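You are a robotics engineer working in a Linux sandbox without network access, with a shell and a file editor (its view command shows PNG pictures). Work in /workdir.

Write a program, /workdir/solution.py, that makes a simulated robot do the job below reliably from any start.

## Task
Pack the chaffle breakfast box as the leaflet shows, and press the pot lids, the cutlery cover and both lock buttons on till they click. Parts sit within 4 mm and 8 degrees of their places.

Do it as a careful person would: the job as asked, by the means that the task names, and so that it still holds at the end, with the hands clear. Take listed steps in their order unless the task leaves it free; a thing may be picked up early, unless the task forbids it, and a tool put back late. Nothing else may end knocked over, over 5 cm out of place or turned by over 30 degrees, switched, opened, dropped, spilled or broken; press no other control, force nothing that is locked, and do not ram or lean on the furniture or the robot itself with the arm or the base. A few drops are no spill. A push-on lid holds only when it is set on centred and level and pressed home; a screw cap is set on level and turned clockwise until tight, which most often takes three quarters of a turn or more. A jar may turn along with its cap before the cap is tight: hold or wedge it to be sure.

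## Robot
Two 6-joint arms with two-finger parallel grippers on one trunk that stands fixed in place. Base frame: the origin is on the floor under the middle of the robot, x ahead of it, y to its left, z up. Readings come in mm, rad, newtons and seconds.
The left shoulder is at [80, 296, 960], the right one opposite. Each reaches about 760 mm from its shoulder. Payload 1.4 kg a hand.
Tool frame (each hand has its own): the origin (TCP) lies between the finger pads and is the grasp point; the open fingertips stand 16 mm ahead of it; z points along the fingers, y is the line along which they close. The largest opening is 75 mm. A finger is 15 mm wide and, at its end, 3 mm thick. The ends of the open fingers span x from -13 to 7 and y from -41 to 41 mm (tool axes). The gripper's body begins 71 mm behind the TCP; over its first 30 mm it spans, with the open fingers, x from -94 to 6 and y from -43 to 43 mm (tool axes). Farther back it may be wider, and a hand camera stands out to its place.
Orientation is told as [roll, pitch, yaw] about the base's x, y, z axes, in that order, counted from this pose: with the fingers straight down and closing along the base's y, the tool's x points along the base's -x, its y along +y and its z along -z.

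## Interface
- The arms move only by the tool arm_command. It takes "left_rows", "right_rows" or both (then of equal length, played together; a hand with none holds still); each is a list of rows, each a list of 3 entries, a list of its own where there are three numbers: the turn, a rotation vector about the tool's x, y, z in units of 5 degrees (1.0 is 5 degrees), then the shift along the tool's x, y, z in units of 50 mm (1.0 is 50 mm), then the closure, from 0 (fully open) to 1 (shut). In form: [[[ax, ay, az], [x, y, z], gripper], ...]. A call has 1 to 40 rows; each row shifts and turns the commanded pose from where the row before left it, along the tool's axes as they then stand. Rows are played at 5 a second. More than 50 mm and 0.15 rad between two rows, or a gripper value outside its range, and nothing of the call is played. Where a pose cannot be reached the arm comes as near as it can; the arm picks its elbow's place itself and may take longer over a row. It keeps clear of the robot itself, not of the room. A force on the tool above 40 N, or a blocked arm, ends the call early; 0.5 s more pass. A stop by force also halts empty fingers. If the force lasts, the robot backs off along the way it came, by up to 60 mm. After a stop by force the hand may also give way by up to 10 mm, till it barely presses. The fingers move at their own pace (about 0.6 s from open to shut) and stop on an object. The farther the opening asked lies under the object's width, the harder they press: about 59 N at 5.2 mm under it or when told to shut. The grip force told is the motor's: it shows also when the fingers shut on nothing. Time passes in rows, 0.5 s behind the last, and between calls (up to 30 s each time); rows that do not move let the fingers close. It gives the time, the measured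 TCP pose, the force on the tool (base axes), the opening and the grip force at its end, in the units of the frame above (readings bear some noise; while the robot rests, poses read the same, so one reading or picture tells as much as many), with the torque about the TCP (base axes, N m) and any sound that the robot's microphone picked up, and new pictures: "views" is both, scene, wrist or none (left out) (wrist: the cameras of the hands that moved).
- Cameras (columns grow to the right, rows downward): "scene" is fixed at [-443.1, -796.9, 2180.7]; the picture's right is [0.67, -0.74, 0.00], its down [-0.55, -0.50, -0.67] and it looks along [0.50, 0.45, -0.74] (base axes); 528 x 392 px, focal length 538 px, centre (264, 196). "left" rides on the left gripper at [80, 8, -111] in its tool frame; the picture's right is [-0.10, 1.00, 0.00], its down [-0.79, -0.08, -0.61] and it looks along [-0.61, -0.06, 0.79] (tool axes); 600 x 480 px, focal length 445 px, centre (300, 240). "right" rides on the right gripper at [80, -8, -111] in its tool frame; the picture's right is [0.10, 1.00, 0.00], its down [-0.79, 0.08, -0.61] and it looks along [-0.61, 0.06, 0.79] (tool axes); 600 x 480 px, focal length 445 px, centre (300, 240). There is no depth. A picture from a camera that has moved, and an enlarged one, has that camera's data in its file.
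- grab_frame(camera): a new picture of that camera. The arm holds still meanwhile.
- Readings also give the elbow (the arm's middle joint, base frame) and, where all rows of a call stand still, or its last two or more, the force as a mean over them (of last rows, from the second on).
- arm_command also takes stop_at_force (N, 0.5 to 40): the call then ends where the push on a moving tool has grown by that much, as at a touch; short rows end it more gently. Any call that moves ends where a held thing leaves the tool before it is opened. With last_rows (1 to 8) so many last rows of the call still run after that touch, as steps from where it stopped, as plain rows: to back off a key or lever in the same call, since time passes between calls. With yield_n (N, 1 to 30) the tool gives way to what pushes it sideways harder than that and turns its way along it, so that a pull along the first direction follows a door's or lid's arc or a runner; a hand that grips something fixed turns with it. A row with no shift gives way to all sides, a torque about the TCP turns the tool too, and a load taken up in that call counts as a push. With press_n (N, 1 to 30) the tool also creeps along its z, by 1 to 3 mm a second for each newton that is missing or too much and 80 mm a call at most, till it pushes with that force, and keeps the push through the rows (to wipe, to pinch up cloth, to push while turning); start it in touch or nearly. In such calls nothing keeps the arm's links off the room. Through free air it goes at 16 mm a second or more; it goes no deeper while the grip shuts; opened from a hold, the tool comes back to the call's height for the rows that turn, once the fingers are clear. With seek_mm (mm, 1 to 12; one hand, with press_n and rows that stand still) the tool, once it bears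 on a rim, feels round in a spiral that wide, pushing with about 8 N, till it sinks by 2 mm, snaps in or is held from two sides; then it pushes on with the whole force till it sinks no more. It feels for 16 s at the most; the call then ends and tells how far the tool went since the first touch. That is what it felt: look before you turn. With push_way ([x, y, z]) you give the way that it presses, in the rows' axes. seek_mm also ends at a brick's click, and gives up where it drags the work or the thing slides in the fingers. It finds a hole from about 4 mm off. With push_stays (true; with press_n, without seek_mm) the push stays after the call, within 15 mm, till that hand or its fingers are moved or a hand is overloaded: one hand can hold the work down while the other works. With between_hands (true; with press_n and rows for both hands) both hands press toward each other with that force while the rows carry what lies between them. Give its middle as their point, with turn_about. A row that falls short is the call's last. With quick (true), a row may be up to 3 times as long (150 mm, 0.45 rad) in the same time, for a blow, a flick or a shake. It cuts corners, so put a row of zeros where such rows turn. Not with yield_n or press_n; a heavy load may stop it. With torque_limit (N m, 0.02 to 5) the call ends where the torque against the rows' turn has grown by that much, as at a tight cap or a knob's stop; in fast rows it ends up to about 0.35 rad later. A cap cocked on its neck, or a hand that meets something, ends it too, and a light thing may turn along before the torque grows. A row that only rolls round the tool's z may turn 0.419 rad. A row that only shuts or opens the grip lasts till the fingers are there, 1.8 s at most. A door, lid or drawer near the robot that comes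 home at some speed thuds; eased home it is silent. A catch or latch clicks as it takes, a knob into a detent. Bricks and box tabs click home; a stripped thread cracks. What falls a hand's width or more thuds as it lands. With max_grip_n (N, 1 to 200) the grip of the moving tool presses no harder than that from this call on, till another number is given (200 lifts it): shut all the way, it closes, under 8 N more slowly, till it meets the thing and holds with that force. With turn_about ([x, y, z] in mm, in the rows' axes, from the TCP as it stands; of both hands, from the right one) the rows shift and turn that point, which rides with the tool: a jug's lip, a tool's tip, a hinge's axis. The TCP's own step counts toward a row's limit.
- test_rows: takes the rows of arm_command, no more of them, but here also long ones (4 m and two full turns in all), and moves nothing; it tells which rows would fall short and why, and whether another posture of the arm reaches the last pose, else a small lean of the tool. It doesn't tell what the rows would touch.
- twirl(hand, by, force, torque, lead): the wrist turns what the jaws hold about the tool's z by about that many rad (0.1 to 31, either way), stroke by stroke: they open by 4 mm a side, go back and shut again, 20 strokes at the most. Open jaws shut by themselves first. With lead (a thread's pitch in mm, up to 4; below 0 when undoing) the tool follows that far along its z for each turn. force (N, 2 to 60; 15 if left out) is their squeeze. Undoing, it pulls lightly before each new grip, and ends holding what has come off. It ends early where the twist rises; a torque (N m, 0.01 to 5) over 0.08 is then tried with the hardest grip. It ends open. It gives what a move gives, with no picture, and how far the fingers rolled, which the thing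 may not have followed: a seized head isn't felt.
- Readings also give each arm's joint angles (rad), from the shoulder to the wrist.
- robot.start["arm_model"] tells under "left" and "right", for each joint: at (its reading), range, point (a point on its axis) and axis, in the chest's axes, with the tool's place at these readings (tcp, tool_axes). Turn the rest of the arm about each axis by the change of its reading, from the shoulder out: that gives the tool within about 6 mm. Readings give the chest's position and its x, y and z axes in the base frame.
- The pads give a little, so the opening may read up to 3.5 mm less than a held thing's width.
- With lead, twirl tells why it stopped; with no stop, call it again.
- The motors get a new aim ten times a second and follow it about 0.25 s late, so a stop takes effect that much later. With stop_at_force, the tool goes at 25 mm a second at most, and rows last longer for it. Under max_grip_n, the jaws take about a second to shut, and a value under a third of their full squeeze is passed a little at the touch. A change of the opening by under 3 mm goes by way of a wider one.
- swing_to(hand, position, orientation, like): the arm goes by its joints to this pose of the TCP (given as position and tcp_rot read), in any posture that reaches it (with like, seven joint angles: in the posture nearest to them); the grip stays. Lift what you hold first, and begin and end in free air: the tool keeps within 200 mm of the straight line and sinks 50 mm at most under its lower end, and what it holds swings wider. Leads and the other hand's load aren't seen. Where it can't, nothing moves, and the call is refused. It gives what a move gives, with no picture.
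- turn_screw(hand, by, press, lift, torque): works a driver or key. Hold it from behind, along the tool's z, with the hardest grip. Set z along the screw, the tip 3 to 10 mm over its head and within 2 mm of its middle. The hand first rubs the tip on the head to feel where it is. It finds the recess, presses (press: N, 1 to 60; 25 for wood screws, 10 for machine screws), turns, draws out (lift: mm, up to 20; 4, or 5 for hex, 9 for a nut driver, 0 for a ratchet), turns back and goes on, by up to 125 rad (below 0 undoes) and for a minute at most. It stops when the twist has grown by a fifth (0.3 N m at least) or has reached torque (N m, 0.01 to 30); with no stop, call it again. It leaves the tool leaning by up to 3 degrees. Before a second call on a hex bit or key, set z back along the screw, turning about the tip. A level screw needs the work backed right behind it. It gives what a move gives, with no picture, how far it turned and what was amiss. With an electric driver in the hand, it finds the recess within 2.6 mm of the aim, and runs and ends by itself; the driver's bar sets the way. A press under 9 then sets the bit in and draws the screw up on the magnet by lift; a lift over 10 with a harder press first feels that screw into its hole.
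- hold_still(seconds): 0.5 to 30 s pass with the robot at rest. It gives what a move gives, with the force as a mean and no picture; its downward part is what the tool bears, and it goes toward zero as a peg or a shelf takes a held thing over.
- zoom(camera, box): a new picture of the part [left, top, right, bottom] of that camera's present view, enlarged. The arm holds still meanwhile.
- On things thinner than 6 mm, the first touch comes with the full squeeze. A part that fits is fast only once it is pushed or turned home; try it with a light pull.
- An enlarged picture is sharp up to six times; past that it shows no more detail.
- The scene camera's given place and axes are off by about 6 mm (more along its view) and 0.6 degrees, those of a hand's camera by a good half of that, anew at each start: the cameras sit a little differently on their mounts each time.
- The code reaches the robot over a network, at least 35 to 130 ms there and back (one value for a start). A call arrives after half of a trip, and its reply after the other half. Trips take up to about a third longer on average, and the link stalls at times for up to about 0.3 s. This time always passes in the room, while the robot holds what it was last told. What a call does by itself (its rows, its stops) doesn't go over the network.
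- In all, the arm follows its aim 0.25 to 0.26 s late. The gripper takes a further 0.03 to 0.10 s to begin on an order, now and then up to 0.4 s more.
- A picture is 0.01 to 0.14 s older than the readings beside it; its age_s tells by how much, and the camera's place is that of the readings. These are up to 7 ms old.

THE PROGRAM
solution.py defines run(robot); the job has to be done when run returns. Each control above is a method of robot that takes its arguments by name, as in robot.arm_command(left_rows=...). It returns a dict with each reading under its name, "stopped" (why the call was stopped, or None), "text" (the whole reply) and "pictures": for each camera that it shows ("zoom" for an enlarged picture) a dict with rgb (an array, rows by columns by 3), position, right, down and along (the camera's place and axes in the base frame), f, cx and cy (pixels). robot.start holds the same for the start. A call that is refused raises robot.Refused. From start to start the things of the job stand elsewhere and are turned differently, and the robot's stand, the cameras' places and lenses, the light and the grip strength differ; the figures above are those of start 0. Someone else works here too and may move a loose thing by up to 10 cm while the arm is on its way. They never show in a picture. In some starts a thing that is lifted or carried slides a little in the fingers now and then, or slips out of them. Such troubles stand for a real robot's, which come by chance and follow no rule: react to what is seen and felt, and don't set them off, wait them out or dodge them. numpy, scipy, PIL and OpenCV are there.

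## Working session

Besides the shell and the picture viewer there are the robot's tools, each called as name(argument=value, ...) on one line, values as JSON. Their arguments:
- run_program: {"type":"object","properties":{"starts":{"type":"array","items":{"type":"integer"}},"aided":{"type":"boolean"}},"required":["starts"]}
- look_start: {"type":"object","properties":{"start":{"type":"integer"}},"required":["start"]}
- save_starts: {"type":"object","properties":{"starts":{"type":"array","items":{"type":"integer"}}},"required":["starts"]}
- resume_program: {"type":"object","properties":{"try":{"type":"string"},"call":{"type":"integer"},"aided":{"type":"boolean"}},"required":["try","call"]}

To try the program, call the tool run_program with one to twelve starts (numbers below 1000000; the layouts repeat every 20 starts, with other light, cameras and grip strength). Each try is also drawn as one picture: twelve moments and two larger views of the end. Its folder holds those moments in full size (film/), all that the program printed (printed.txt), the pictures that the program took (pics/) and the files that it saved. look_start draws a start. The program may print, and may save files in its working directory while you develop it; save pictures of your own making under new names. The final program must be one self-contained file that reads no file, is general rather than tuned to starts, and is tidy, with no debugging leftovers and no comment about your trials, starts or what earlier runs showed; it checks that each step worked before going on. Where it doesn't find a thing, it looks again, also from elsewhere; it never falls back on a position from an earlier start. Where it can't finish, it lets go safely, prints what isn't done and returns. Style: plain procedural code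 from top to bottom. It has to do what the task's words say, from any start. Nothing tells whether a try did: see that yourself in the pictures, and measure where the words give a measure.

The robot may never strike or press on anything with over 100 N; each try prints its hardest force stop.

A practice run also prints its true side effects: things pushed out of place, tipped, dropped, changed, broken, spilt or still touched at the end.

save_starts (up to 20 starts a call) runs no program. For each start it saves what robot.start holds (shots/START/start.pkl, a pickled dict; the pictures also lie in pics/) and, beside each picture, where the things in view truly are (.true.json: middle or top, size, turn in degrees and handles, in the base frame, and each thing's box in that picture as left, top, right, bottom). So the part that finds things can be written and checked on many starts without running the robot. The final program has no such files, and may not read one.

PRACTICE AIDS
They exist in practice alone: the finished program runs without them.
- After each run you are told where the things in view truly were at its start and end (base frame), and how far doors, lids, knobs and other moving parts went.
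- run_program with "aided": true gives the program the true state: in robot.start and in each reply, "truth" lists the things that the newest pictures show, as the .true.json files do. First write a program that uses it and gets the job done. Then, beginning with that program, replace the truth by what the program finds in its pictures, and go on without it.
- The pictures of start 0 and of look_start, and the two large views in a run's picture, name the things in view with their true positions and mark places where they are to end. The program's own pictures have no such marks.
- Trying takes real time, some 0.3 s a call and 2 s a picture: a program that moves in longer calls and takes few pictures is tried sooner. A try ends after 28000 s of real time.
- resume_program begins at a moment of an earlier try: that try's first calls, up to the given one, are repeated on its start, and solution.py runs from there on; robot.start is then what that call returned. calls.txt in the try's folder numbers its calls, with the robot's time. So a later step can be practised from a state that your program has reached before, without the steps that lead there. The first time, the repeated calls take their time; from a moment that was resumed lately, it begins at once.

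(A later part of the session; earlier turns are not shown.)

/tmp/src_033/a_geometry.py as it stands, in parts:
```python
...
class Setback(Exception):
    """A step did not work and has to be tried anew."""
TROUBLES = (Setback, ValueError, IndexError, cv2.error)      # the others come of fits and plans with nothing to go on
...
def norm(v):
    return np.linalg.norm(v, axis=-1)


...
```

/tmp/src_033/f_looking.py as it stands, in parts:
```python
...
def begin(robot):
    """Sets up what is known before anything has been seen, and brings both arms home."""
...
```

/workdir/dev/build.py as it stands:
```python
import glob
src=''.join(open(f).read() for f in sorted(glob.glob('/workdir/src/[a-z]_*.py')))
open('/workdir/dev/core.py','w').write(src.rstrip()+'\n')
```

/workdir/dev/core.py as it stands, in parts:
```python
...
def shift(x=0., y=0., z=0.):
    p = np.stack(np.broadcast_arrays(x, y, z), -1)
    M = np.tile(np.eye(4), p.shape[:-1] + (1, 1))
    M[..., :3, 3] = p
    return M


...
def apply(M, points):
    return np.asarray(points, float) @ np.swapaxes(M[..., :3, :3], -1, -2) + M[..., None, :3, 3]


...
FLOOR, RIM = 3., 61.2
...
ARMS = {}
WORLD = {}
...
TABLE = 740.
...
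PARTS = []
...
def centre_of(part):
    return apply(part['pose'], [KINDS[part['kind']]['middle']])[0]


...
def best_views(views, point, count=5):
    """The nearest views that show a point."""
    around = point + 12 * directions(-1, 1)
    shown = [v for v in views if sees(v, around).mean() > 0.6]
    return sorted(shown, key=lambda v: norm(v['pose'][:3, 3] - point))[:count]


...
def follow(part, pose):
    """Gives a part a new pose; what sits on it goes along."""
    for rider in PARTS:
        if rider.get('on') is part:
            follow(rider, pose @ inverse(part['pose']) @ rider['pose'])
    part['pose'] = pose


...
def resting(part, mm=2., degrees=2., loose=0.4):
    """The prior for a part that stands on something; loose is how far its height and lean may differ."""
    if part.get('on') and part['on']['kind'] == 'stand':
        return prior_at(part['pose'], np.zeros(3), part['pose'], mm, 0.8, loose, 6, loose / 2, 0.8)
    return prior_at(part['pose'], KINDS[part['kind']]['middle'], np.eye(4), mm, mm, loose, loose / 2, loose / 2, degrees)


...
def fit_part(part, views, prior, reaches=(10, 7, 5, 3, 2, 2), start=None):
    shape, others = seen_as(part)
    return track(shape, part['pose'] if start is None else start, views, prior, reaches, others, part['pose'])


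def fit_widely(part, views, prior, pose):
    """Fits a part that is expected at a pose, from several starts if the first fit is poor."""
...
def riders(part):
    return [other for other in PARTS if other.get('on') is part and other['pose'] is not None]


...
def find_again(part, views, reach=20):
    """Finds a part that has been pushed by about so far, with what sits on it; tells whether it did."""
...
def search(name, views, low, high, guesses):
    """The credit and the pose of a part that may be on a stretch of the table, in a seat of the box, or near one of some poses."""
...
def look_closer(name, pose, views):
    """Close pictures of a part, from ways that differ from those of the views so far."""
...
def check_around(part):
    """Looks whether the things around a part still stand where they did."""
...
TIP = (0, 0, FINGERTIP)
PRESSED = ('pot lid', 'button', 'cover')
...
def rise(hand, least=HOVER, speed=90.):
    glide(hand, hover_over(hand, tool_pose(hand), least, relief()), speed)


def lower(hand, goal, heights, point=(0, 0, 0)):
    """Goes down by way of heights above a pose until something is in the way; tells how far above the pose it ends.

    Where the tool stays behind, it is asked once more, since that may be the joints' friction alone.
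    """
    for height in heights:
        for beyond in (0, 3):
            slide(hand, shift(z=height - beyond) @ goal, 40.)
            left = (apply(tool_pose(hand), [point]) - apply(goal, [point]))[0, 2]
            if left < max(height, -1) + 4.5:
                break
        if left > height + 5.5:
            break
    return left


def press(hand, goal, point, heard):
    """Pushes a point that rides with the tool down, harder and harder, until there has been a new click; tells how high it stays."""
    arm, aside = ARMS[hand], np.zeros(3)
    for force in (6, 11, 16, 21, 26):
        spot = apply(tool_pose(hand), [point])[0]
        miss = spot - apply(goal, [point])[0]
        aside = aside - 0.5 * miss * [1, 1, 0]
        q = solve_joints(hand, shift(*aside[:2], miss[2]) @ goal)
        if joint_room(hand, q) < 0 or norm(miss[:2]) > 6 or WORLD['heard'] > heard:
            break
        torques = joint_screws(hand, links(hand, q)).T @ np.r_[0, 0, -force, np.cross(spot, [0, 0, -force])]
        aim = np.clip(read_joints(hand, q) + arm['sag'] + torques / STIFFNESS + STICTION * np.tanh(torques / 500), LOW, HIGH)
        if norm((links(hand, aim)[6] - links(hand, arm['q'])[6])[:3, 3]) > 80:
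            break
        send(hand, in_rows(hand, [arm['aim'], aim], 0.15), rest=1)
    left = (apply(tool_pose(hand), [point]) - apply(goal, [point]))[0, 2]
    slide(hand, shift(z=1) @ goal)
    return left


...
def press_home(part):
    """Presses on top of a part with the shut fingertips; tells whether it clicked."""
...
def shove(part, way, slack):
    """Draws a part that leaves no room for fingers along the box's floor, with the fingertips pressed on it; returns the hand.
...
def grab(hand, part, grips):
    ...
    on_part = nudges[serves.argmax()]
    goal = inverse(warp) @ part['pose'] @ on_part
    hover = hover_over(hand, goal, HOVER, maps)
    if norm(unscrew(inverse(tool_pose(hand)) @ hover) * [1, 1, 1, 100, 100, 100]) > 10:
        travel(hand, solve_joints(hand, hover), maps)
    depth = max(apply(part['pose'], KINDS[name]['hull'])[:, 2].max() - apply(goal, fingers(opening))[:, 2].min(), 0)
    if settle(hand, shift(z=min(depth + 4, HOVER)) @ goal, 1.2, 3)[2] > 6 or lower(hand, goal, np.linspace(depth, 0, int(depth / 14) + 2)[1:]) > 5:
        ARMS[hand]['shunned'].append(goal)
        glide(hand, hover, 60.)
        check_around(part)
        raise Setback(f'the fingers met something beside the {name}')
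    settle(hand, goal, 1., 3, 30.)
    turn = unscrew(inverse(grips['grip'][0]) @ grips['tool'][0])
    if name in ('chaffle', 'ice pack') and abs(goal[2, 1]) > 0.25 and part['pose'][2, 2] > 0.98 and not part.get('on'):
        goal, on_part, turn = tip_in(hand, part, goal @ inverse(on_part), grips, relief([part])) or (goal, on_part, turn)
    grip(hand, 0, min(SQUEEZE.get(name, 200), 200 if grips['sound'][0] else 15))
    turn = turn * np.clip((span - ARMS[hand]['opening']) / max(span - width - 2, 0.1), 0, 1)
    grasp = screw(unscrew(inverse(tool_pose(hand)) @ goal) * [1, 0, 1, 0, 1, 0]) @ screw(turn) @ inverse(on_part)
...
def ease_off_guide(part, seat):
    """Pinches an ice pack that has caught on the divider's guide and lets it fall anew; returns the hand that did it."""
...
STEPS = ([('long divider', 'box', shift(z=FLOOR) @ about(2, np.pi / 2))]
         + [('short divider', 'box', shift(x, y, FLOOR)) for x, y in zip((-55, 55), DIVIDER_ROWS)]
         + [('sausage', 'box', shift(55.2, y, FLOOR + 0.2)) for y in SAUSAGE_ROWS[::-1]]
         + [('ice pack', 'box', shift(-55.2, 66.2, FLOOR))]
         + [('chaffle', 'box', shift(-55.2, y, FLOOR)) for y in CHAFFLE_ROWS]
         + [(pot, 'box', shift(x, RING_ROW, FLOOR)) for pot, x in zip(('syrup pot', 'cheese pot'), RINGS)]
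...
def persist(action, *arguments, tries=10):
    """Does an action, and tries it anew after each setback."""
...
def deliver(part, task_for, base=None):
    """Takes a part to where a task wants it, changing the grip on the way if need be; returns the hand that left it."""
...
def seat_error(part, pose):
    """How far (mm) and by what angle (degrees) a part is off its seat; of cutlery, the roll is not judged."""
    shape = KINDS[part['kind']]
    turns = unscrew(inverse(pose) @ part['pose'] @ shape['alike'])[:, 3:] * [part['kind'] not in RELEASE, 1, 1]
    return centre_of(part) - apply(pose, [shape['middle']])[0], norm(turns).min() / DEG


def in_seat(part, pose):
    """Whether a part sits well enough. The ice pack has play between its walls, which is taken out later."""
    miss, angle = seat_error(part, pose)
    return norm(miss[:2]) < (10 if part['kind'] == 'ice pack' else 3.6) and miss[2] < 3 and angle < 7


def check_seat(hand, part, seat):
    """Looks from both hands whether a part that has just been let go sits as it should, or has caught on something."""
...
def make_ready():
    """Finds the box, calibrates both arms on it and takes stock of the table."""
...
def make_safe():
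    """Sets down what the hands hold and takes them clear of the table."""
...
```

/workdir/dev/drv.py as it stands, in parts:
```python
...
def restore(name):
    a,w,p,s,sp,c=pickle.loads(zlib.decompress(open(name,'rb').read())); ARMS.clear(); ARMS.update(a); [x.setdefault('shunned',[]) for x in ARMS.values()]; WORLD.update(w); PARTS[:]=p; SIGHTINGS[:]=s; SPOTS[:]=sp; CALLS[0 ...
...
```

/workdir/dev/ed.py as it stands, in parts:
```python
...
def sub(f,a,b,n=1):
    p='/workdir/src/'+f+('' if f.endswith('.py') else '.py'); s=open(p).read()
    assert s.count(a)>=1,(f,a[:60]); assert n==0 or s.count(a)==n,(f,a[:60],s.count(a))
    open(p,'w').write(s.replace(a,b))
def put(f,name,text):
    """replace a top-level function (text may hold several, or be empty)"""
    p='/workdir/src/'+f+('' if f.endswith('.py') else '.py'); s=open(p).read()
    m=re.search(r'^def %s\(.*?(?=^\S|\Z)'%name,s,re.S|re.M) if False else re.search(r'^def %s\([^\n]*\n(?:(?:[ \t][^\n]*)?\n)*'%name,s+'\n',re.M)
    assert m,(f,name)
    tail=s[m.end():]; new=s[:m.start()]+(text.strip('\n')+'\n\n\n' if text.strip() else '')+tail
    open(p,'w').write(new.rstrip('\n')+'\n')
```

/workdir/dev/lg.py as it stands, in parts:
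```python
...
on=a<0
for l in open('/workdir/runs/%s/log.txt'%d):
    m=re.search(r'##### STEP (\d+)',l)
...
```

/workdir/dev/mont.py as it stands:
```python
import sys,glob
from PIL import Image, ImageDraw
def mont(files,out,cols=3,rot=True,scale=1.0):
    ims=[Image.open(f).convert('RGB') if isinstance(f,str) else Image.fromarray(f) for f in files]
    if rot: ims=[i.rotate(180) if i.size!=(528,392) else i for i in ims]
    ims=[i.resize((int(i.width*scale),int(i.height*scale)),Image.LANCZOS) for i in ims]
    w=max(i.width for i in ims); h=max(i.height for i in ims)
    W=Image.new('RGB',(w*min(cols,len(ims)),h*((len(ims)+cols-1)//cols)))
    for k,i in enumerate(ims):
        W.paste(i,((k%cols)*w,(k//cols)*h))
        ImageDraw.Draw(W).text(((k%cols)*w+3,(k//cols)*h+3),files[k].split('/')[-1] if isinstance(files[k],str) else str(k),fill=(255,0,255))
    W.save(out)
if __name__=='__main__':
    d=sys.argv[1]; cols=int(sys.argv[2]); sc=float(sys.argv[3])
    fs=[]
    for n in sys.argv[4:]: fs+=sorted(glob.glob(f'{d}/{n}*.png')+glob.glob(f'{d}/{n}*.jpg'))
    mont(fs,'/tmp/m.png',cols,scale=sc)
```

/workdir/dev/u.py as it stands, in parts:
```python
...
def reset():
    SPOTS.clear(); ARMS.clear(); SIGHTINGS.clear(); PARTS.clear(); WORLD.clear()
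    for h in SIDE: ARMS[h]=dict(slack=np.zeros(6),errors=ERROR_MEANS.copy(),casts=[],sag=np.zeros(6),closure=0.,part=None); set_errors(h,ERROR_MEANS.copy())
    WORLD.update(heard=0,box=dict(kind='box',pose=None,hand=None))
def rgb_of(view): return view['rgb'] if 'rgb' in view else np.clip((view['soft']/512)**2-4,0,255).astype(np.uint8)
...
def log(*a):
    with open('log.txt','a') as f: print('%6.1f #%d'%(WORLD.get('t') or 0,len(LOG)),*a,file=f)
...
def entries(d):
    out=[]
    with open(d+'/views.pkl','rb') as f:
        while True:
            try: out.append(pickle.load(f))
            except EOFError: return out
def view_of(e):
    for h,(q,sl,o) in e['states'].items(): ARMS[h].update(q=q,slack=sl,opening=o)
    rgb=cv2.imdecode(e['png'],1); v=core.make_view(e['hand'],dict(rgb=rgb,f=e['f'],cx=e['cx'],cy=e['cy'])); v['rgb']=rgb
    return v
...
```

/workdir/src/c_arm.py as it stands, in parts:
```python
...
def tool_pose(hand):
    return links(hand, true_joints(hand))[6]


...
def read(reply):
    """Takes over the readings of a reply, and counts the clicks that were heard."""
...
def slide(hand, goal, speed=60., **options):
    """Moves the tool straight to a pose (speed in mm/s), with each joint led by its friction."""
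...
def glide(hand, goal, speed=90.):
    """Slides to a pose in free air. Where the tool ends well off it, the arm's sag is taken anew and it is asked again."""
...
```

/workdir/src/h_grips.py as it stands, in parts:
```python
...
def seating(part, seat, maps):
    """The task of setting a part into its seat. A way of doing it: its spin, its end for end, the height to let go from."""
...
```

```bash
cd /workdir; sed -n 275,330p runs/035_start67/log.txt | cut -c1-190 | sed 's/  */ /g' | head -60; ls runs/035_start67/dbg | tail -12
```

```text
1115.5 c760 p170 way_down -> 3.02
1115.5 c760 p170 set_down left button [ 433. -122. 806.] drop 0.00 lean26 roll0
1128.4 c764 p172 in_hand True slid [-1.4 -0.4 -1.2 0. 4.5 0.2]
1128.4 c764 p172 observe box s0.76 d[-0.2 -0.7 0. -0. -0.1 -0.1] button s0.92 d[-0.1 0.6 -0.2 0.1 0.1 -0.1] warp [ 0.2 0.2 0.1 -0.2 0. 0.1] 
1137.2 c772 p172 lower -> [ 9. 4. -3.5] left 1.02 F [-0. 0. 4.] xy [-0.1 -0.4]
1137.2 c772 p172 press left
1139.0 c774 p172 TEXT heard: snap
1140.8 c775 p172 TEXT heard: pop
1141.9 c775 p172 press -> 1 [-0. -1. 2.5]
1145.6 c778 p172 === CHECKPOINT step 17 call 778 cpu 154 rss 392 07:49
1145.6 c778 p172 ##### STEP 17 fork
1145.6 c778 p172 grab right fork [ 393. -342. 745.] mark 14.99 which 0 span 11 lean12 roll0 at [ 3. 0. 19.] slant [0. 0. 0.]
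1150.8 c781 p173 observe fork s0.90 d[ 1.8 -0.7 -0.3 -0. -0. -0.1] warp [-0.3 -0.1 -0.7 0. -0. -0. ] 
1155.2 c785 p173 lower -> [0.] left -0.65 F [-0. 0. 1.] xy [-1.4 0.4]
1157.9 c788 p173 grab -> opening 9.90
1159.4 c790 p174 way_down -> 2.33
1159.4 c790 p174 set_down right fork [439. 1. 805.] drop 6.23 lean12 roll0
1170.4 c795 p176 observe box s0.83 d[ 0.2 1.2 -0.1 -0.1 0. 0.1] lid s0.83 d[ 0.4 1.3 -0.1 -0.1 0. 0. ] fork s0.89 d[-0.9 0. 0.5 -0.1 0.4 0. ] warp [-0.1 -0.5 -0.7 0. -0.1 -0.
1176.5 c800 p176 lower -> [11. 6.2] left 4.83 F [1. 1. 0.] xy [-0.3 -1. ]
1179.3 c802 p176 let_go -> 10.40
1183.2 c806 p178 observe box s0.79 d[ 0.8 0.1 -0.1 -0.1 0. -0.2] lid s0.86 d[ 1. 0.2 -0.1 -0.1 0.1 -0.2] fork s0.90 d[ 1.6 0.9 0.9 -0.1 0.2 0.4] warp [-0. -0.7 -0.6 -0. 0. -0. 
1183.2 c806 p178 seat_error -> fork [ 0.8 -0.5 1. ] 0.62
1186.0 c807 p178 === CHECKPOINT step 18 call 807 cpu 161 rss 392 07:50
1186.0 c807 p178 ##### STEP 18 spoon
1186.0 c807 p178 grab right spoon [ 330. -350. 744.] mark 14.82 which 0 span 11 lean1 roll0 at [ 2. 0. 18.] slant [0. 0. 0.]
1191.8 c810 p179 observe spoon s0.93 d[ 1. -0.3 -0.2 -0.1 -0.1 -0.1] warp [-0.1 -0. -0.5 0. -0.1 0. ] 
1196.5 c814 p179 lower -> [0.] left -0.53 F [-0. -1. 2.] xy [-1.1 -0.4]
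1198.3 c816 p179 grab -> opening 9.90
1199.8 c818 p180 way_down -> 2.28
1199.8 c818 p180 set_down right spoon [415. -1. 805.] drop 6.87 lean0 roll0
1207.3 c822 p182 observe box s0.82 d[-0. 0. -0. -0.1 0. -0. ] lid s0.79 d[ 0.4 0.1 -0. -0.1 0.1 -0. ] spoon s0.82 d[ 0.1 0. 1.1 0.6 -0.9 0.1] warp [-0.1 -0.9 -0.4 0. -0. 0
1215.1 c827 p182 settle -> [-0.3 0.1 -1.3]
1217.0 c829 p182 lower -> [11. 6.9] left 5.99 F [4. 5. 1.] xy [0.3 0.4]
1220.2 c831 p182 let_go -> 10.60
1225.1 c835 p184 observe box s0.83 d[ 0.8 -1.2 -0.1 -0. 0. 0.1] lid s0.92 d[ 0.8 -1.2 -0. -0. 0. 0.1] spoon s0.46 d[ 2.6 1.8 1.1 -0. 0. -2.7] warp [ 0.1 -0.4 -0.5 0. -0.1 -0.
1225.1 c835 p184 seat_error -> spoon [ 3.1 -1.6 1.1] 2.75
1228.8 c836 p184 === CHECKPOINT step 19 call 836 cpu 172 rss 392 07:51
1228.8 c836 p184 ##### STEP 19 cover
1228.8 c836 p184 grab right cover [ 464. -329. 746.] mark 15.20 which 0 span 57 lean5 roll0 at [-2. 0. 17.] slant [0. 0. 0.]
1236.6 c839 p185 observe cover s1.00 d[-0.8 0.3 -0. -0. 0. -0.1] warp [-0.1 -0. 0. -0. -0. 0. ] 
1240.9 c843 p185 lower -> [0.] left -1.01 F [-1. 1. 4.] xy [-0.7 -0.2]
1243.2 c845 p185 grab -> opening 56.40
1244.8 c847 p186 way_down -> 4.21
1244.8 c847 p186 set_down right cover [426. -1. 809.] drop 0.00 lean5 roll0
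1252.3 c851 p188 observe box s0.65 d[-0. 0.3 -0. -0. -0. 0.1] lid s0.68 d[-0. 0.4 -0.1 -0. -0.1 0.1] cover s0.99 d[-0.1 -0. -0.5 -0.7 0.4 0.1] warp [-0.1 -0.1 -0.1 0.1 -0.2 -0
1265.0 c857 p188 settle -> [ 0.2 0.4 -0.9]
1268.6 c861 p188 lower -> [ 8. 3. -3.5] left 4.33 F [4. 4. 6.] xy [ 0.6 -0.7]
1268.6 c861 p188 press right
1275.4 c866 p188 press -> 0 [-0.4 -0.4 3.3]
1279.6 c871 p190 observe box s0.62 d[-0.7 0.3 -0. -0.1 0. 0.1] lid s0.84 d[ 0.6 0.3 0.2 -0.1 0. 0.2] cover s1.00 d[-0.1 0.3 3.3 0.2 0.9 0.1] warp [-0. -0.5 -0.2 0. -0.1 -0.
1279.6 c871 p190 seat_error -> cover [-0.6 0.6 3.1] 0.95
1279.6 c871 p190 recover !!! the cover sits askew [23.9, 61.4]
1289.3 c872 p190 grab right cover [426. -1. 818.] mark 15.42 which 0 span 57 lean4 roll0 at [-3. 0. 19.] slant [0. 0. 0.]
1294.5 c875 p191 observe box s0.91 d[ 0.8 -0.7 -0. -0. 0. -0. ] lid s0.89 d[ 0.8 -0.7 -0.1 0. 0. -0. ] cover s1.00 d[-1.2 0.6 0.4 0.1 0.1 -0.1] warp [-0.2 -0.2 -0.3 0. -0. -0
1298.8 c878 p191 lower -> [0.] left 1.34 F [0. 0. 0.] xy [0.8 0.3]
1302.0 c881 p191 grab -> opening 56.20
182.jpg
183.jpg
184.jpg
185.jpg
186.jpg
187.jpg
188.jpg
189.jpg
190.jpg
191.jpg
192.jpg
193.jpg
```

View /workdir/runs/035_start67/film.png

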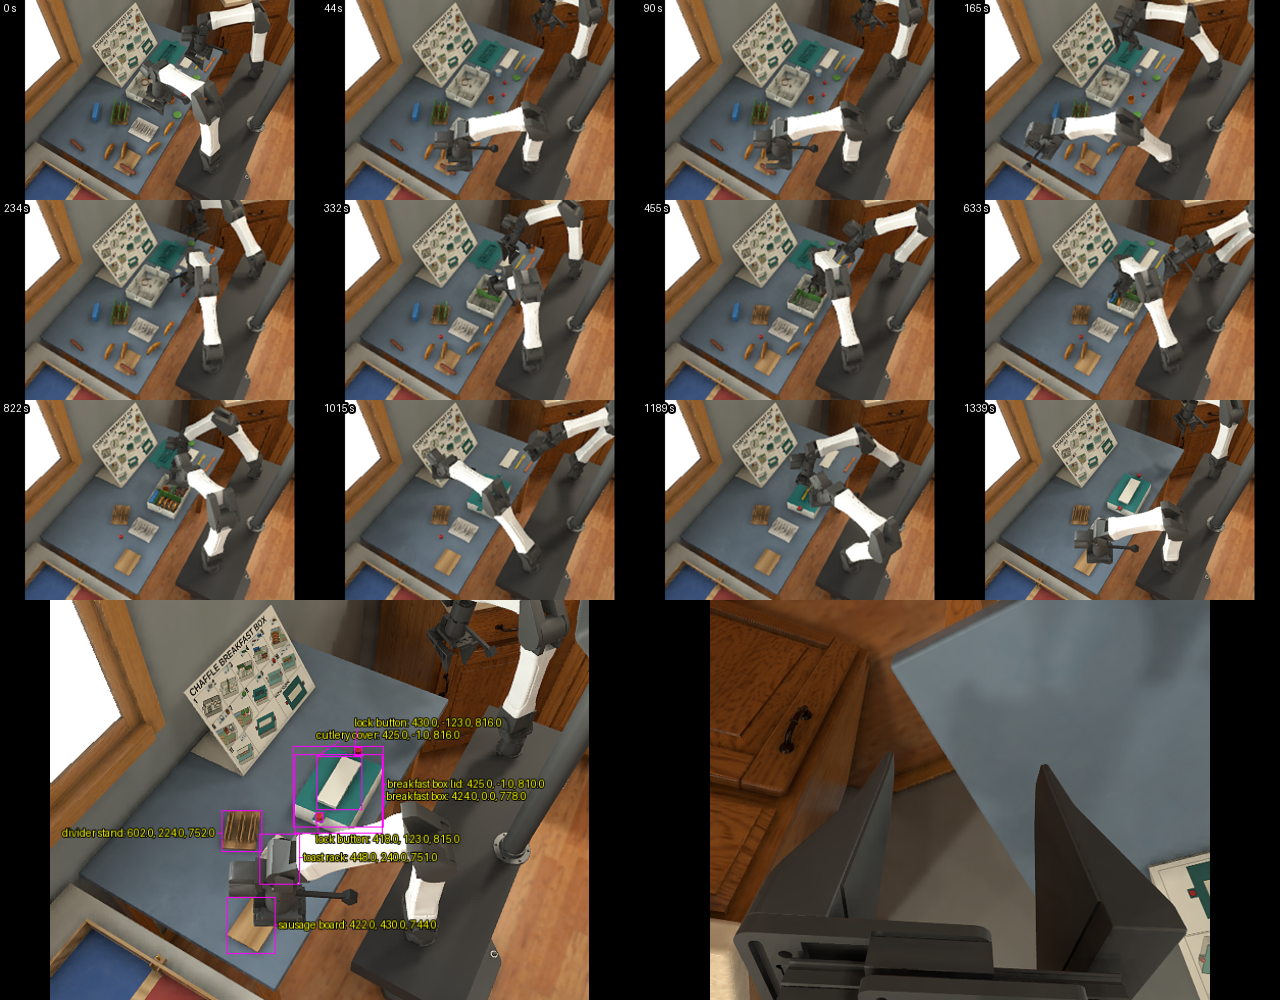

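```bash
cd /workdir; ls runs/035_start67/pics | head -5; ls runs/035_start67/pics | wc -l; ls runs/035_start67/pics | grep -c true; cat runs/035_start67/pics/$(ls runs/035_start67/pics | grep json | sed -n 100p) | head -c 900; echo; cat dev/u.py | head -70; cat dev/ed.py; grep -n "heard" src/*.py | cut -c1-140
```

```text
000_left.json
000_left.png
000_right.json
000_right.png
000_scene.json
394
0
{"position": [134.0, -4.1, 962.5], "right": [0.2342, 0.8016, 0.5501], "down": [0.2771, -0.5975, 0.7525], "along": [0.9319, -0.0238, -0.3621], "f": 445.2, "cx": 300.0, "cy": 240.0, "age_s": 0.044}
import os; os.environ['OMP_NUM_THREADS']='1'; os.environ['OPENBLAS_NUM_THREADS']='1'
import core
from core import *
import pickle,time
from mont import mont
cv2.setNumThreads(1)
np.set_printoptions(precision=2, suppress=True, linewidth=200)
def reset():
    SPOTS.clear(); ARMS.clear(); SIGHTINGS.clear(); PARTS.clear(); WORLD.clear()
    for h in SIDE: ARMS[h]=dict(slack=np.zeros(6),errors=ERROR_MEANS.copy(),casts=[],sag=np.zeros(6),closure=0.,part=None); set_errors(h,ERROR_MEANS.copy())
    WORLD.update(heard=0,box=dict(kind='box',pose=None,hand=None))
def rgb_of(view): return view['rgb'] if 'rgb' in view else np.clip((view['soft']/512)**2-4,0,255).astype(np.uint8)
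def draw(view,items,s=1.,im=None,blockers=()):
    if im is None: im=cv2.resize(rgb_of(view),None,fx=s,fy=s,interpolation=cv2.INTER_CUBIC)
    for shape,pose,*col in items:
        P=outline(view,pose,shape,list(blockers),3)
        for p in linearised(view,pose,P)[0]: cv2.circle(im,tuple(int(round(a)) for a in ((p+.5)*s-.5)*16),10,col[0] if col else (255,0,255),-1,cv2.LINE_AA,4)
    return im
LOG=[]
def log(*a):
    with open('log.txt','a') as f: print('%6.1f #%d'%(WORLD.get('t') or 0,len(LOG)),*a,file=f)
def record(keep=True):
    """log every picture (png) with arm states and truth"""
    orig=core.make_view; oread=core.read
    def rd(reply):
        if 'truth' in reply: WORLD['truth']=reply['truth']
        WORLD['t']=reply.get('t',WORLD.get('t'))
        return oread(reply)
    def mv(hand,pic):
        v=orig(hand,pic); v['n']=len(LOG)
        e=dict(hand=hand,f=pic['f'],cx=pic['cx'],cy=pic['cy'],png=cv2.imencode('.png',pic['rgb'],[cv2.IMWRITE_PNG_COMPRESSION,1])[1],states=v['states'],truth=WORLD.get('truth'),tag=WORLD.get('tag'),t=WORLD.get('t'))
        LOG.append(None)
        with open('views.pkl','ab') as f: pickle.dump(e,f)
        return v
    core.make_view=mv; core.read=rd
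def entries(d):
    out=[]
    with open(d+'/views.pkl','rb') as f:
        while True:
            try: out.append(pickle.load(f))
            except EOFError: return out
def view_of(e):
    for h,(q,sl,o) in e['states'].items(): ARMS[h].update(q=q,slack=sl,opening=o)
    rgb=cv2.imdecode(e['png'],1); v=core.make_view(e['hand'],dict(rgb=rgb,f=e['f'],cx=e['cx'],cy=e['cy'])); v['rgb']=rgb
    return v
def save_state(name='state.pkl'):
    pickle.dump((ARMS,{k:v for k,v in WORLD.items() if k!='robot'},PARTS,SIGHTINGS,SPOTS),open(name,'wb'))
def load_state(name):
    a,w,p,s,*sp=pickle.load(open(name,'rb')); ARMS.clear(); ARMS.update(a); WORLD.update(w); PARTS[:]=p; SIGHTINGS[:]=s
    for h,a in ARMS.items(): a.setdefault('shunned',[]); set_errors(h,np.r_[a['errors'],np.zeros(35-len(a['errors']))])
    if sp: SPOTS[:]=sp[0]
    else: SPOTS[:]=WORLD.pop('spots'); SIGHTINGS[:]=[(h,q,sl,[(k,seen,spread)]) for h,q,sl,k,seen,spread in s]
def show_cal():
    for h,a in ARMS.items(): e=a['errors']; print(h,sum(s[0]==h for s in SIGHTINGS),e[:3],*np.degrees(e[3:6])[None],*np.degrees(e[6:30]).reshape(-1,6),e[30:])
def residuals():
    R=[]
    for hand,q,slack,things in SIGHTINGS:
        C=camera_model(hand,q,slack)[0]
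        for k,seen,spread in things:
            m=inverse(seen)@inverse(C)@SPOTS[k]; a=seen[:3,3]; b=(inverse(C)@SPOTS[k])[:3,3]
            R.append(np.r_[norm(np.cross(unit(a),b)),unscrew(m)@np.linalg.solve(spread,unscrew(m)),k])
    return np.array(R)
NAMES={'breakfast box':'box','chaffle half':'chaffle','sausage link':'sausage','cream cheese pot':'cheese pot','breakfast box lid':'lid','travel fork':'fork','travel spoon':'spoon','lock button':'button','cutlery cover':'cover'}
def truth_of(E):
    T=[]
    for e in E:
        for t in e['truth'] or []:
            T=[o for o in T if not(o['name']==t['name'] and norm(np.array(o['centre'])-t['centre'])<12)]+[t]
    return T
def truth_poses(T,box=None):
import re
def sub(f,a,b,n=1):
    p='/workdir/src/'+f+('' if f.endswith('.py') else '.py'); s=open(p).read()
    assert s.count(a)>=1,(f,a[:60]); assert n==0 or s.count(a)==n,(f,a[:60],s.count(a))
    open(p,'w').write(s.replace(a,b))
def put(f,name,text):
    """replace a top-level function (text may hold several, or be empty)"""
    p='/workdir/src/'+f+('' if f.endswith('.py') else '.py'); s=open(p).read()
    m=re.search(r'^def %s\(.*?(?=^\S|\Z)'%name,s,re.S|re.M) if False else re.search(r'^def %s\([^\n]*\n(?:(?:[ \t][^\n]*)?\n)*'%name,s+'\n',re.M)
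    assert m,(f,name)
    tail=s[m.end():]; new=s[:m.start()]+(text.strip('\n')+'\n\n\n' if text.strip() else '')+tail
    open(p,'w').write(new.rstrip('\n')+'\n')
src/c_arm.py:133:    """Takes over the readings of a reply, and counts the clicks that were heard."""
src/c_arm.py:134:    WORLD['heard'] += bool(re.search(r'heard:.*(click|snap)', reply.get('text', '')))
src/f_looking.py:134:    WORLD.update(robot=robot, heard=0, box=dict(kind='box', pose=None, hand=None), fixtures=unknown.astype(np.float32))
src/j_handling.py:48:def press(hand, goal, point, heard):
src/j_handling.py:56:        if joint_room(hand, q) < 0 or norm(miss[:2]) > 6 or WORLD['heard'] > heard:
src/j_handling.py:87:    heard = WORLD['heard']
src/j_handling.py:90:        press(hand, tool, TIP, heard)
src/j_handling.py:92:    return WORLD['heard'] > heard
src/j_handling.py:486:    maps, heard = relief(), WORLD['heard']
src/j_handling.py:516:            left = press(hand, goal, point, heard) - 1
src/j_handling.py:517:        if left < (drop + 3 if base else 7) or WORLD['heard'] > heard and name in PRESSED:
src/j_handling.py:531:    part.update(pose=(base['pose'] if base else np.eye(4)) @ seat, on=base, seat=seat, clicked=WORLD['heard'] > heard)
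```

```bash
cd /workdir; python3 - <<'E'
import sys; sys.path.insert(0,'dev')
from ed import *
sub('c_arm','''    """Takes over the readings of a reply, and counts the clicks that were heard."""
    WORLD['heard'] += bool(re.search(r'heard:.*(click|snap)', reply.get('text', '')))
''','''    """Takes over the readings of a reply, and counts the clicks that were heard; a pop is a click undone."""
    sounds = ' '.join(re.findall(r'heard:(.*)', reply.get('text', '')))
    WORLD['heard'] += len(re.findall('click|snap', sounds)) - sounds.count('pop')
''')
sub('j_handling','''    """Pushes a point that rides with the tool down, harder and harder, until there has been a new click; tells how high it stays."""''',
'''    """Pushes a point that rides with the tool down, harder and harder, until there has been a new click; tells how high it stays.

    The push then ends without a pull, which would undo the click.
    """''')
sub('j_handling','''    slide(hand, shift(z=1) @ goal)
    return left''','''    slide(hand, shift(z=-1.5) @ tool_pose(hand))
    return left''')
sub('j_handling','''            slide(hand, shift(z=height - beyond) @ goal, 40.)''','''            slide(hand, shift(z=height - beyond) @ goal, 40. if height > 0 else 25.)''')
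sub('j_handling','''        glide(hand, hover, 60.)
        check_around(part)''','''        glide(hand, shift(z=max((tool_pose(hand) - hover)[2, 3] + 25, 0)) @ hover, 60.)
        check_around(part)''')
sub('j_handling','''on=base, seat=seat, clicked=WORLD['heard'] > heard)
    rise(hand, max(40, TABLE + RIM + 8 - apply(tool_pose(hand), [TIP])[0, 2]) if base else 40)''','''on=base, seat=seat, clicked=False)
    rise(hand, max(40, TABLE + RIM + 8 - apply(tool_pose(hand), [TIP])[0, 2]) if base else 40)
    part['clicked'] = WORLD['heard'] > heard''')
E
cat > /tmp/audit.py <<'E'
import sys,pickle,re; sys.path.insert(0,'/workdir/dev')
from u import *
import glob, drv
for run in sys.argv[1:]:
    st=run.split('start')[1]; L=open('/workdir/runs/%s/log.txt'%run).read()
    ck={int(m[3]):(m[1],int(m[2])) for m in re.finditer(r'([\d.]+) c\d+ p(\d+) +=== CHECKPOINT step (\d+)',L)}
    if 14 not in ck: continue
    reset(); drv.restore('/workdir/ck/%s_%s.ck'%(st,ck[14][0]))
    E=entries('/workdir/runs/'+run)[ck[13][1]:ck[15][1]]
    box=WORLD['box']; views=[view_of(e) for e in E]
    tlid=float(re.search(r'([\d.]+) c\d+ p\d+ +set_down \w+ lid ',L[L.index('STEP 14'):])[1])
    views=[v for v,e in zip(views,E) if e['t']<tlid-1]
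    views=best_views(views,centre_of(box),4)
    out=[]
    pose,_,s,c,_=fit_part(box,views,resting(box,2,1,0.3)); follow(box,pose); out.append('box s%.2f n%d views %d'%(s,c,len(views)))
    for p in PARTS:
        if p.get('done') and p['kind'] not in('lid',):
            pose,_,s,c,_=fit_widely(p,views,resting(p,3,4,2),p['pose']); old=p['pose']; p['pose']=pose
            m,a=seat_error(p,p['on']['pose']@p['seat']); p['pose']=old
            out.append('%s s%.2f n%d %s %.0f'%(p['kind'][:7],s,c,m.round(1),a))
    print(run,' | '.join(out))
    best=views[0]; im=rgb_of(best); cv2.imwrite('/tmp/au_%s.png'%st,im[...,::-1])
E
python3 dev/build.py; python3 /tmp/audit.py 035_start{67,85,58,64,112,54,99,62} | sed 's/  */ /g'
```

```text
035_start67 box s0.72 n785 views 2 | long di s0.84 n55 [ 0.1 -0.2 -0.6] 0 | short d s0.84 n39 [0.1 0.2 0.9] 0 | short d s0.68 n63 [-0.3 2.1 1. ] 1 | ice pac s0.96 n30 [ 2.1 0.7 -0.7] 0 | cheese s0.87 n6 [ 1.8 0. -0.5] 0 | syrup p s0.07 n7 [-0.8 0.3 -0.5] 0 | pot lid s0.54 n58 [0.7 0.5 1.4] 0 | pot lid s0.05 n81 [-1.1 0.4 -0.9] 0 | chaffle s0.95 n34 [-1. 2.2 0.5] 1 | chaffle s0.97 n34 [-0.3 0.3 0.1] 0 | chaffle s0.00 n0 [-0. 0.2 -0.3] 1 | chaffle s0.00 n0 [ 0.9 0.3 -0.6] 0 | sausage s1.00 n17 [-0.6 1.7 0.1] 0 | sausage s0.85 n42 [ 0.7 0.7 -0.5] 3
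035_start85 box s0.88 n568 views 1 | long di s0.88 n61 [-1.3 -0.1 -0. ] 0 | short d s0.96 n53 [ 0. -0.6 0.6] 1 | short d s0.94 n17 [-0.6 -0.7 -0.3] 1 | ice pac s0.67 n53 [ 1.4 0.5 -0.6] 0 | cheese s0.00 n0 [ 0.2 -0.2 -0.3] 0 | syrup p s0.00 n0 [-0.8 0.6 -0.1] 0 | pot lid s0.94 n17 [ 0.4 -1.3 0.8] 0 | pot lid s0.09 n23 [-0.1 -0.4 0.4] 0 | chaffle s1.00 n26 [ 0.9 -0.7 -0.5] 1 | chaffle s0.90 n29 [ 0.5 0.3 -0.1] 1 | chaffle s0.92 n37 [ 0.2 0.5 -0.4] 1 | chaffle s1.00 n38 [ 1.1 -1. -0.8] 0 | sausage s0.81 n4 [ 2. -0.5 0.3] 1 | sausage s0.00 n0 [ 0.6 -1.1 -0.4] 1
035_start58 box s0.00 n0 views 0 | long di s0.00 n0 [-0.9 -0.1 -0.1] 0 | short d s0.00 n0 [0.3 0.8 0.1] 0 | short d s0.00 n0 [0.3 0.7 0.1] 0 | ice pac s0.00 n0 [ 1.2 -0.6 -0.4] 0 | cheese s0.00 n0 [-0.6 0.4 -0.2] 0 | syrup p s0.00 n0 [-1. 0.6 -0.5] 0 | pot lid s0.00 n0 [ 0. -0. 0.] 0 | pot lid s0.00 n0 [ 0. -0. 0.] 0 | chaffle s0.00 n0 [-0.9 0.3 -0.4] 0 | chaffle s0.00 n0 [ 0.4 0. -0.4] 1 | chaffle s0.00 n0 [ 1. -1.3 -0.2] 0 | chaffle s0.00 n0 [ 0.7 -0.2 -0.3] 0 | sausage s0.00 n0 [1.1 1.2 0.1] 0 | sausage s0.00 n0 [-0.8 -0.5 -0.3] 0Traceback (most recent call last):
  File "/tmp/audit.py", line 22, in <module>
    best=views[0]; im=rgb_of(best); cv2.imwrite('/tmp/au_%s.png'%st,im[...,::-1])
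         ~~~~~^^^
IndexError: list index out of range
```

```bash
cd /workdir; python3 - <<'E'
import sys; sys.path.insert(0,'dev')
from ed import *
put('k_job','pack','''
def centre_lengthwise(part, seat):
    """Shoves the ice pack to the middle of its compartment; the hand goes farther each time until the pack follows."""
    box, slack, before = WORLD['box'], 4, np.zeros(3)
    for _ in range(6):
        way = -(seat_error(part, box['pose'] @ seat)[0] @ box['pose'][:3, 0]) * box['pose'][:3, 0]
        if norm(way) < 2.8:
            break
        slack, before = slack + 4 * np.sign(way @ before), way
        check_seat(shove(part, way, slack), part, seat)


def pack(part, base, seat):
    """Puts a part into its seat, unless it has just been found there, and presses it home if it is to click."""
    name = part['kind']
    if part.pop('found', False) and not part['hand'] and in_seat(part, base['pose'] @ seat):
        part.update(on=base, seat=seat)
    elif name == 'ice pack' and part.get('on') is base and norm(seat_error(part, base['pose'] @ seat)[0]) < 14 and part.get('easings', 0) < 3:
        part['easings'] = part.get('easings', 0) + 1
        check_seat(ease_off_guide(part, seat), part, seat)
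    else:
        hand = deliver(part, lambda maps: seating(part, base['pose'] @ seat, maps), base)
        if name not in PRESSED or not part['clicked']:
            check_seat(hand, part, seat)
    if name == 'ice pack':
        centre_lengthwise(part, seat)
    if name in PRESSED and not part.get('clicked'):
        part.update(clicked=press_home(part), presses=part.get('presses', 0) + 1)
        if not part['clicked'] and (part['presses'] < 2 or seat_error(part, base['pose'] @ seat)[0][2] > 1):
            raise Setback(f'the {name} has not clicked')
    part['done'] = True
    for arm in ARMS.values():
        arm['shunned'].clear()


def press_anew():
    """If a part has been heard to come off, presses on those that have clicked and can still be got at, till it clicks again."""
    clicked = [part for part in PARTS if part.get('clicked')]
    shut = any(part['kind'] == 'lid' and part.get('done') for part in PARTS)
    for part in clicked:
        if WORLD['heard'] < len(clicked) and not (shut and part['kind'] == 'pot lid'):
            press_home(part)


def still_seated(part, views):
    """Fits a packed part anew; false only where the pictures clearly show that it is gone or off its seat."""
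    seat = part['on']['pose'] @ part['seat']
    pose, _, support, count, _ = fit_widely(part, views, resting(part, 3, 4, 2), seat)
    part['found'] = support > 0.6 and count > 40
    if not part['found']:
        return support > 0.2 or count < 60
    follow(part, pose)
    miss, angle = seat_error(part, seat)
    return norm(miss) < 4.2 and angle < 8


def misplaced():
    """Looks into the box before it is shut, twice if in doubt; returns the steps that have to be done again."""
    box = WORLD['box']
    suspects = [part for part in riders(box) if part.get('done') and not riders(part)]
    for _ in range(2):
        views = look_closer('box', box['pose'], []) if suspects else []
        if views and not find_again(box, views, 6):
            box['lost'] = True
            raise Setback('the box is not where it was')
        suspects = [part for part in suspects if views and not still_seated(part, views)]
    for part in suspects:
        part['done'] = False
    return [(part['kind'], 'box', part['seat']) for part in suspects]
''')
put('k_job','run','''
def report():
    """Prints how far the parts were off their places when last seen, and what is not done."""
    packed = [part for part in PARTS if part.get('done')]
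    for part in packed:
        miss, angle = seat_error(part, part['on']['pose'] @ part['seat'])
        print(f'{part["kind"]}: clicked' if part.get('clicked') else f'{part["kind"]}: {norm(miss):.1f} mm and {angle:.0f} degrees off its place')
    left = Counter(step[0] for step in STEPS) - Counter(part['kind'] for part in packed)
    print('not done: ' + ', '.join(left.elements()) if left else 'the box is packed')


def run(robot):
    try:
        begin(robot)
        make_ready()
        for step in STEPS:
            for earlier in persist(misplaced) if step[0] == 'lid' else ():
                persist(do_step, *earlier)
            persist(do_step, *step)
            persist(press_anew)
    except TROUBLES as trouble:
        print('stopped, because', trouble)
    make_safe()
    report()
''')
E
sed -n 1,40p src/a_geometry.py; sed -n 120,141p src/f_looking.py; cat dev/build.py; which pyflakes flake8 pylint; python3 -c "import pyflakes" 
```

```text
"""Packs the chaffle breakfast box.

Lengths are in mm and poses are 4 x 4 matrices in the base frame. The box serves to calibrate
both arms. Parts are found by colour and tracked by their outlines; every pick and every
placing is planned against a height map of the table and checked in new pictures.
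"""
import contextlib
import itertools
import re

import cv2
import numpy as np
from scipy.linalg import block_diag
from scipy.spatial import ConvexHull
from scipy.spatial.transform import Rotation

DEG = np.pi / 180
RANDOM = np.random.default_rng(0)


class Setback(Exception):
    """A step did not work and has to be tried anew."""


TROUBLES = (Setback, ValueError, IndexError, cv2.error)      # the others come of fits and plans with nothing to go on


# ---------------------------------------------------------------- poses

def shift(x=0., y=0., z=0.):
    p = np.stack(np.broadcast_arrays(x, y, z), -1)
    M = np.tile(np.eye(4), p.shape[:-1] + (1, 1))
    M[..., :3, 3] = p
    return M


def about(axis, angle):
    i, j = (axis + 1) % 3, (axis + 2) % 3
    M = np.tile(np.eye(4), np.shape(angle) + (1, 1))
    M[..., i, i] = M[..., j, j] = np.cos(angle)
            need = np.maximum(need - seen[alike.argmin()], 0)
            seen[alike < 0.5] = 0
    return views


def begin(robot):
    """Sets up what is known before anything has been seen, and brings both arms home."""
    for known in (ARMS, WORLD, PARTS, SIGHTINGS, SPOTS):
        known.clear()
    for hand in SIDE:
        ARMS[hand] = dict(slack=np.zeros(6), casts=[], sag=np.zeros(6), closure=0., part=None, shunned=[])
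        set_errors(hand, ERROR_MEANS.copy())
    x = ORIGIN[0] + np.arange(MAP_SIZE[0], dtype=np.float32)
    unknown = np.tile(TABLE + np.clip(100 + 2 * (x[:, None] - 620), 100, 300), MAP_SIZE[1])
    WORLD.update(robot=robot, heard=0, box=dict(kind='box', pose=None, hand=None), fixtures=unknown.astype(np.float32))
    PARTS.append(WORLD['box'])
    read(robot.start)
    for hand in SIDE:
        resync(hand)
    for hand in SIDE:
        travel(hand, home(hand))

import glob
src=''.join(open(f).read() for f in sorted(glob.glob('/workdir/src/[a-z]_*.py')))
open('/workdir/dev/core.py','w').write(src.rstrip()+'\n')which: no pyflakes in (/usr/local/sbin:/usr/local/bin:/usr/sbin:/usr/bin:/sbin:/bin)
which: no flake8 in (/usr/local/sbin:/usr/local/bin:/usr/sbin:/usr/bin:/sbin:/bin)
which: no pylint in (/usr/local/sbin:/usr/local/bin:/usr/sbin:/usr/bin:/sbin:/bin)
Traceback (most recent call last):
  File "<string>", line 1, in <module>
    import pyflakes
ModuleNotFoundError: No module named 'pyflakes'
```

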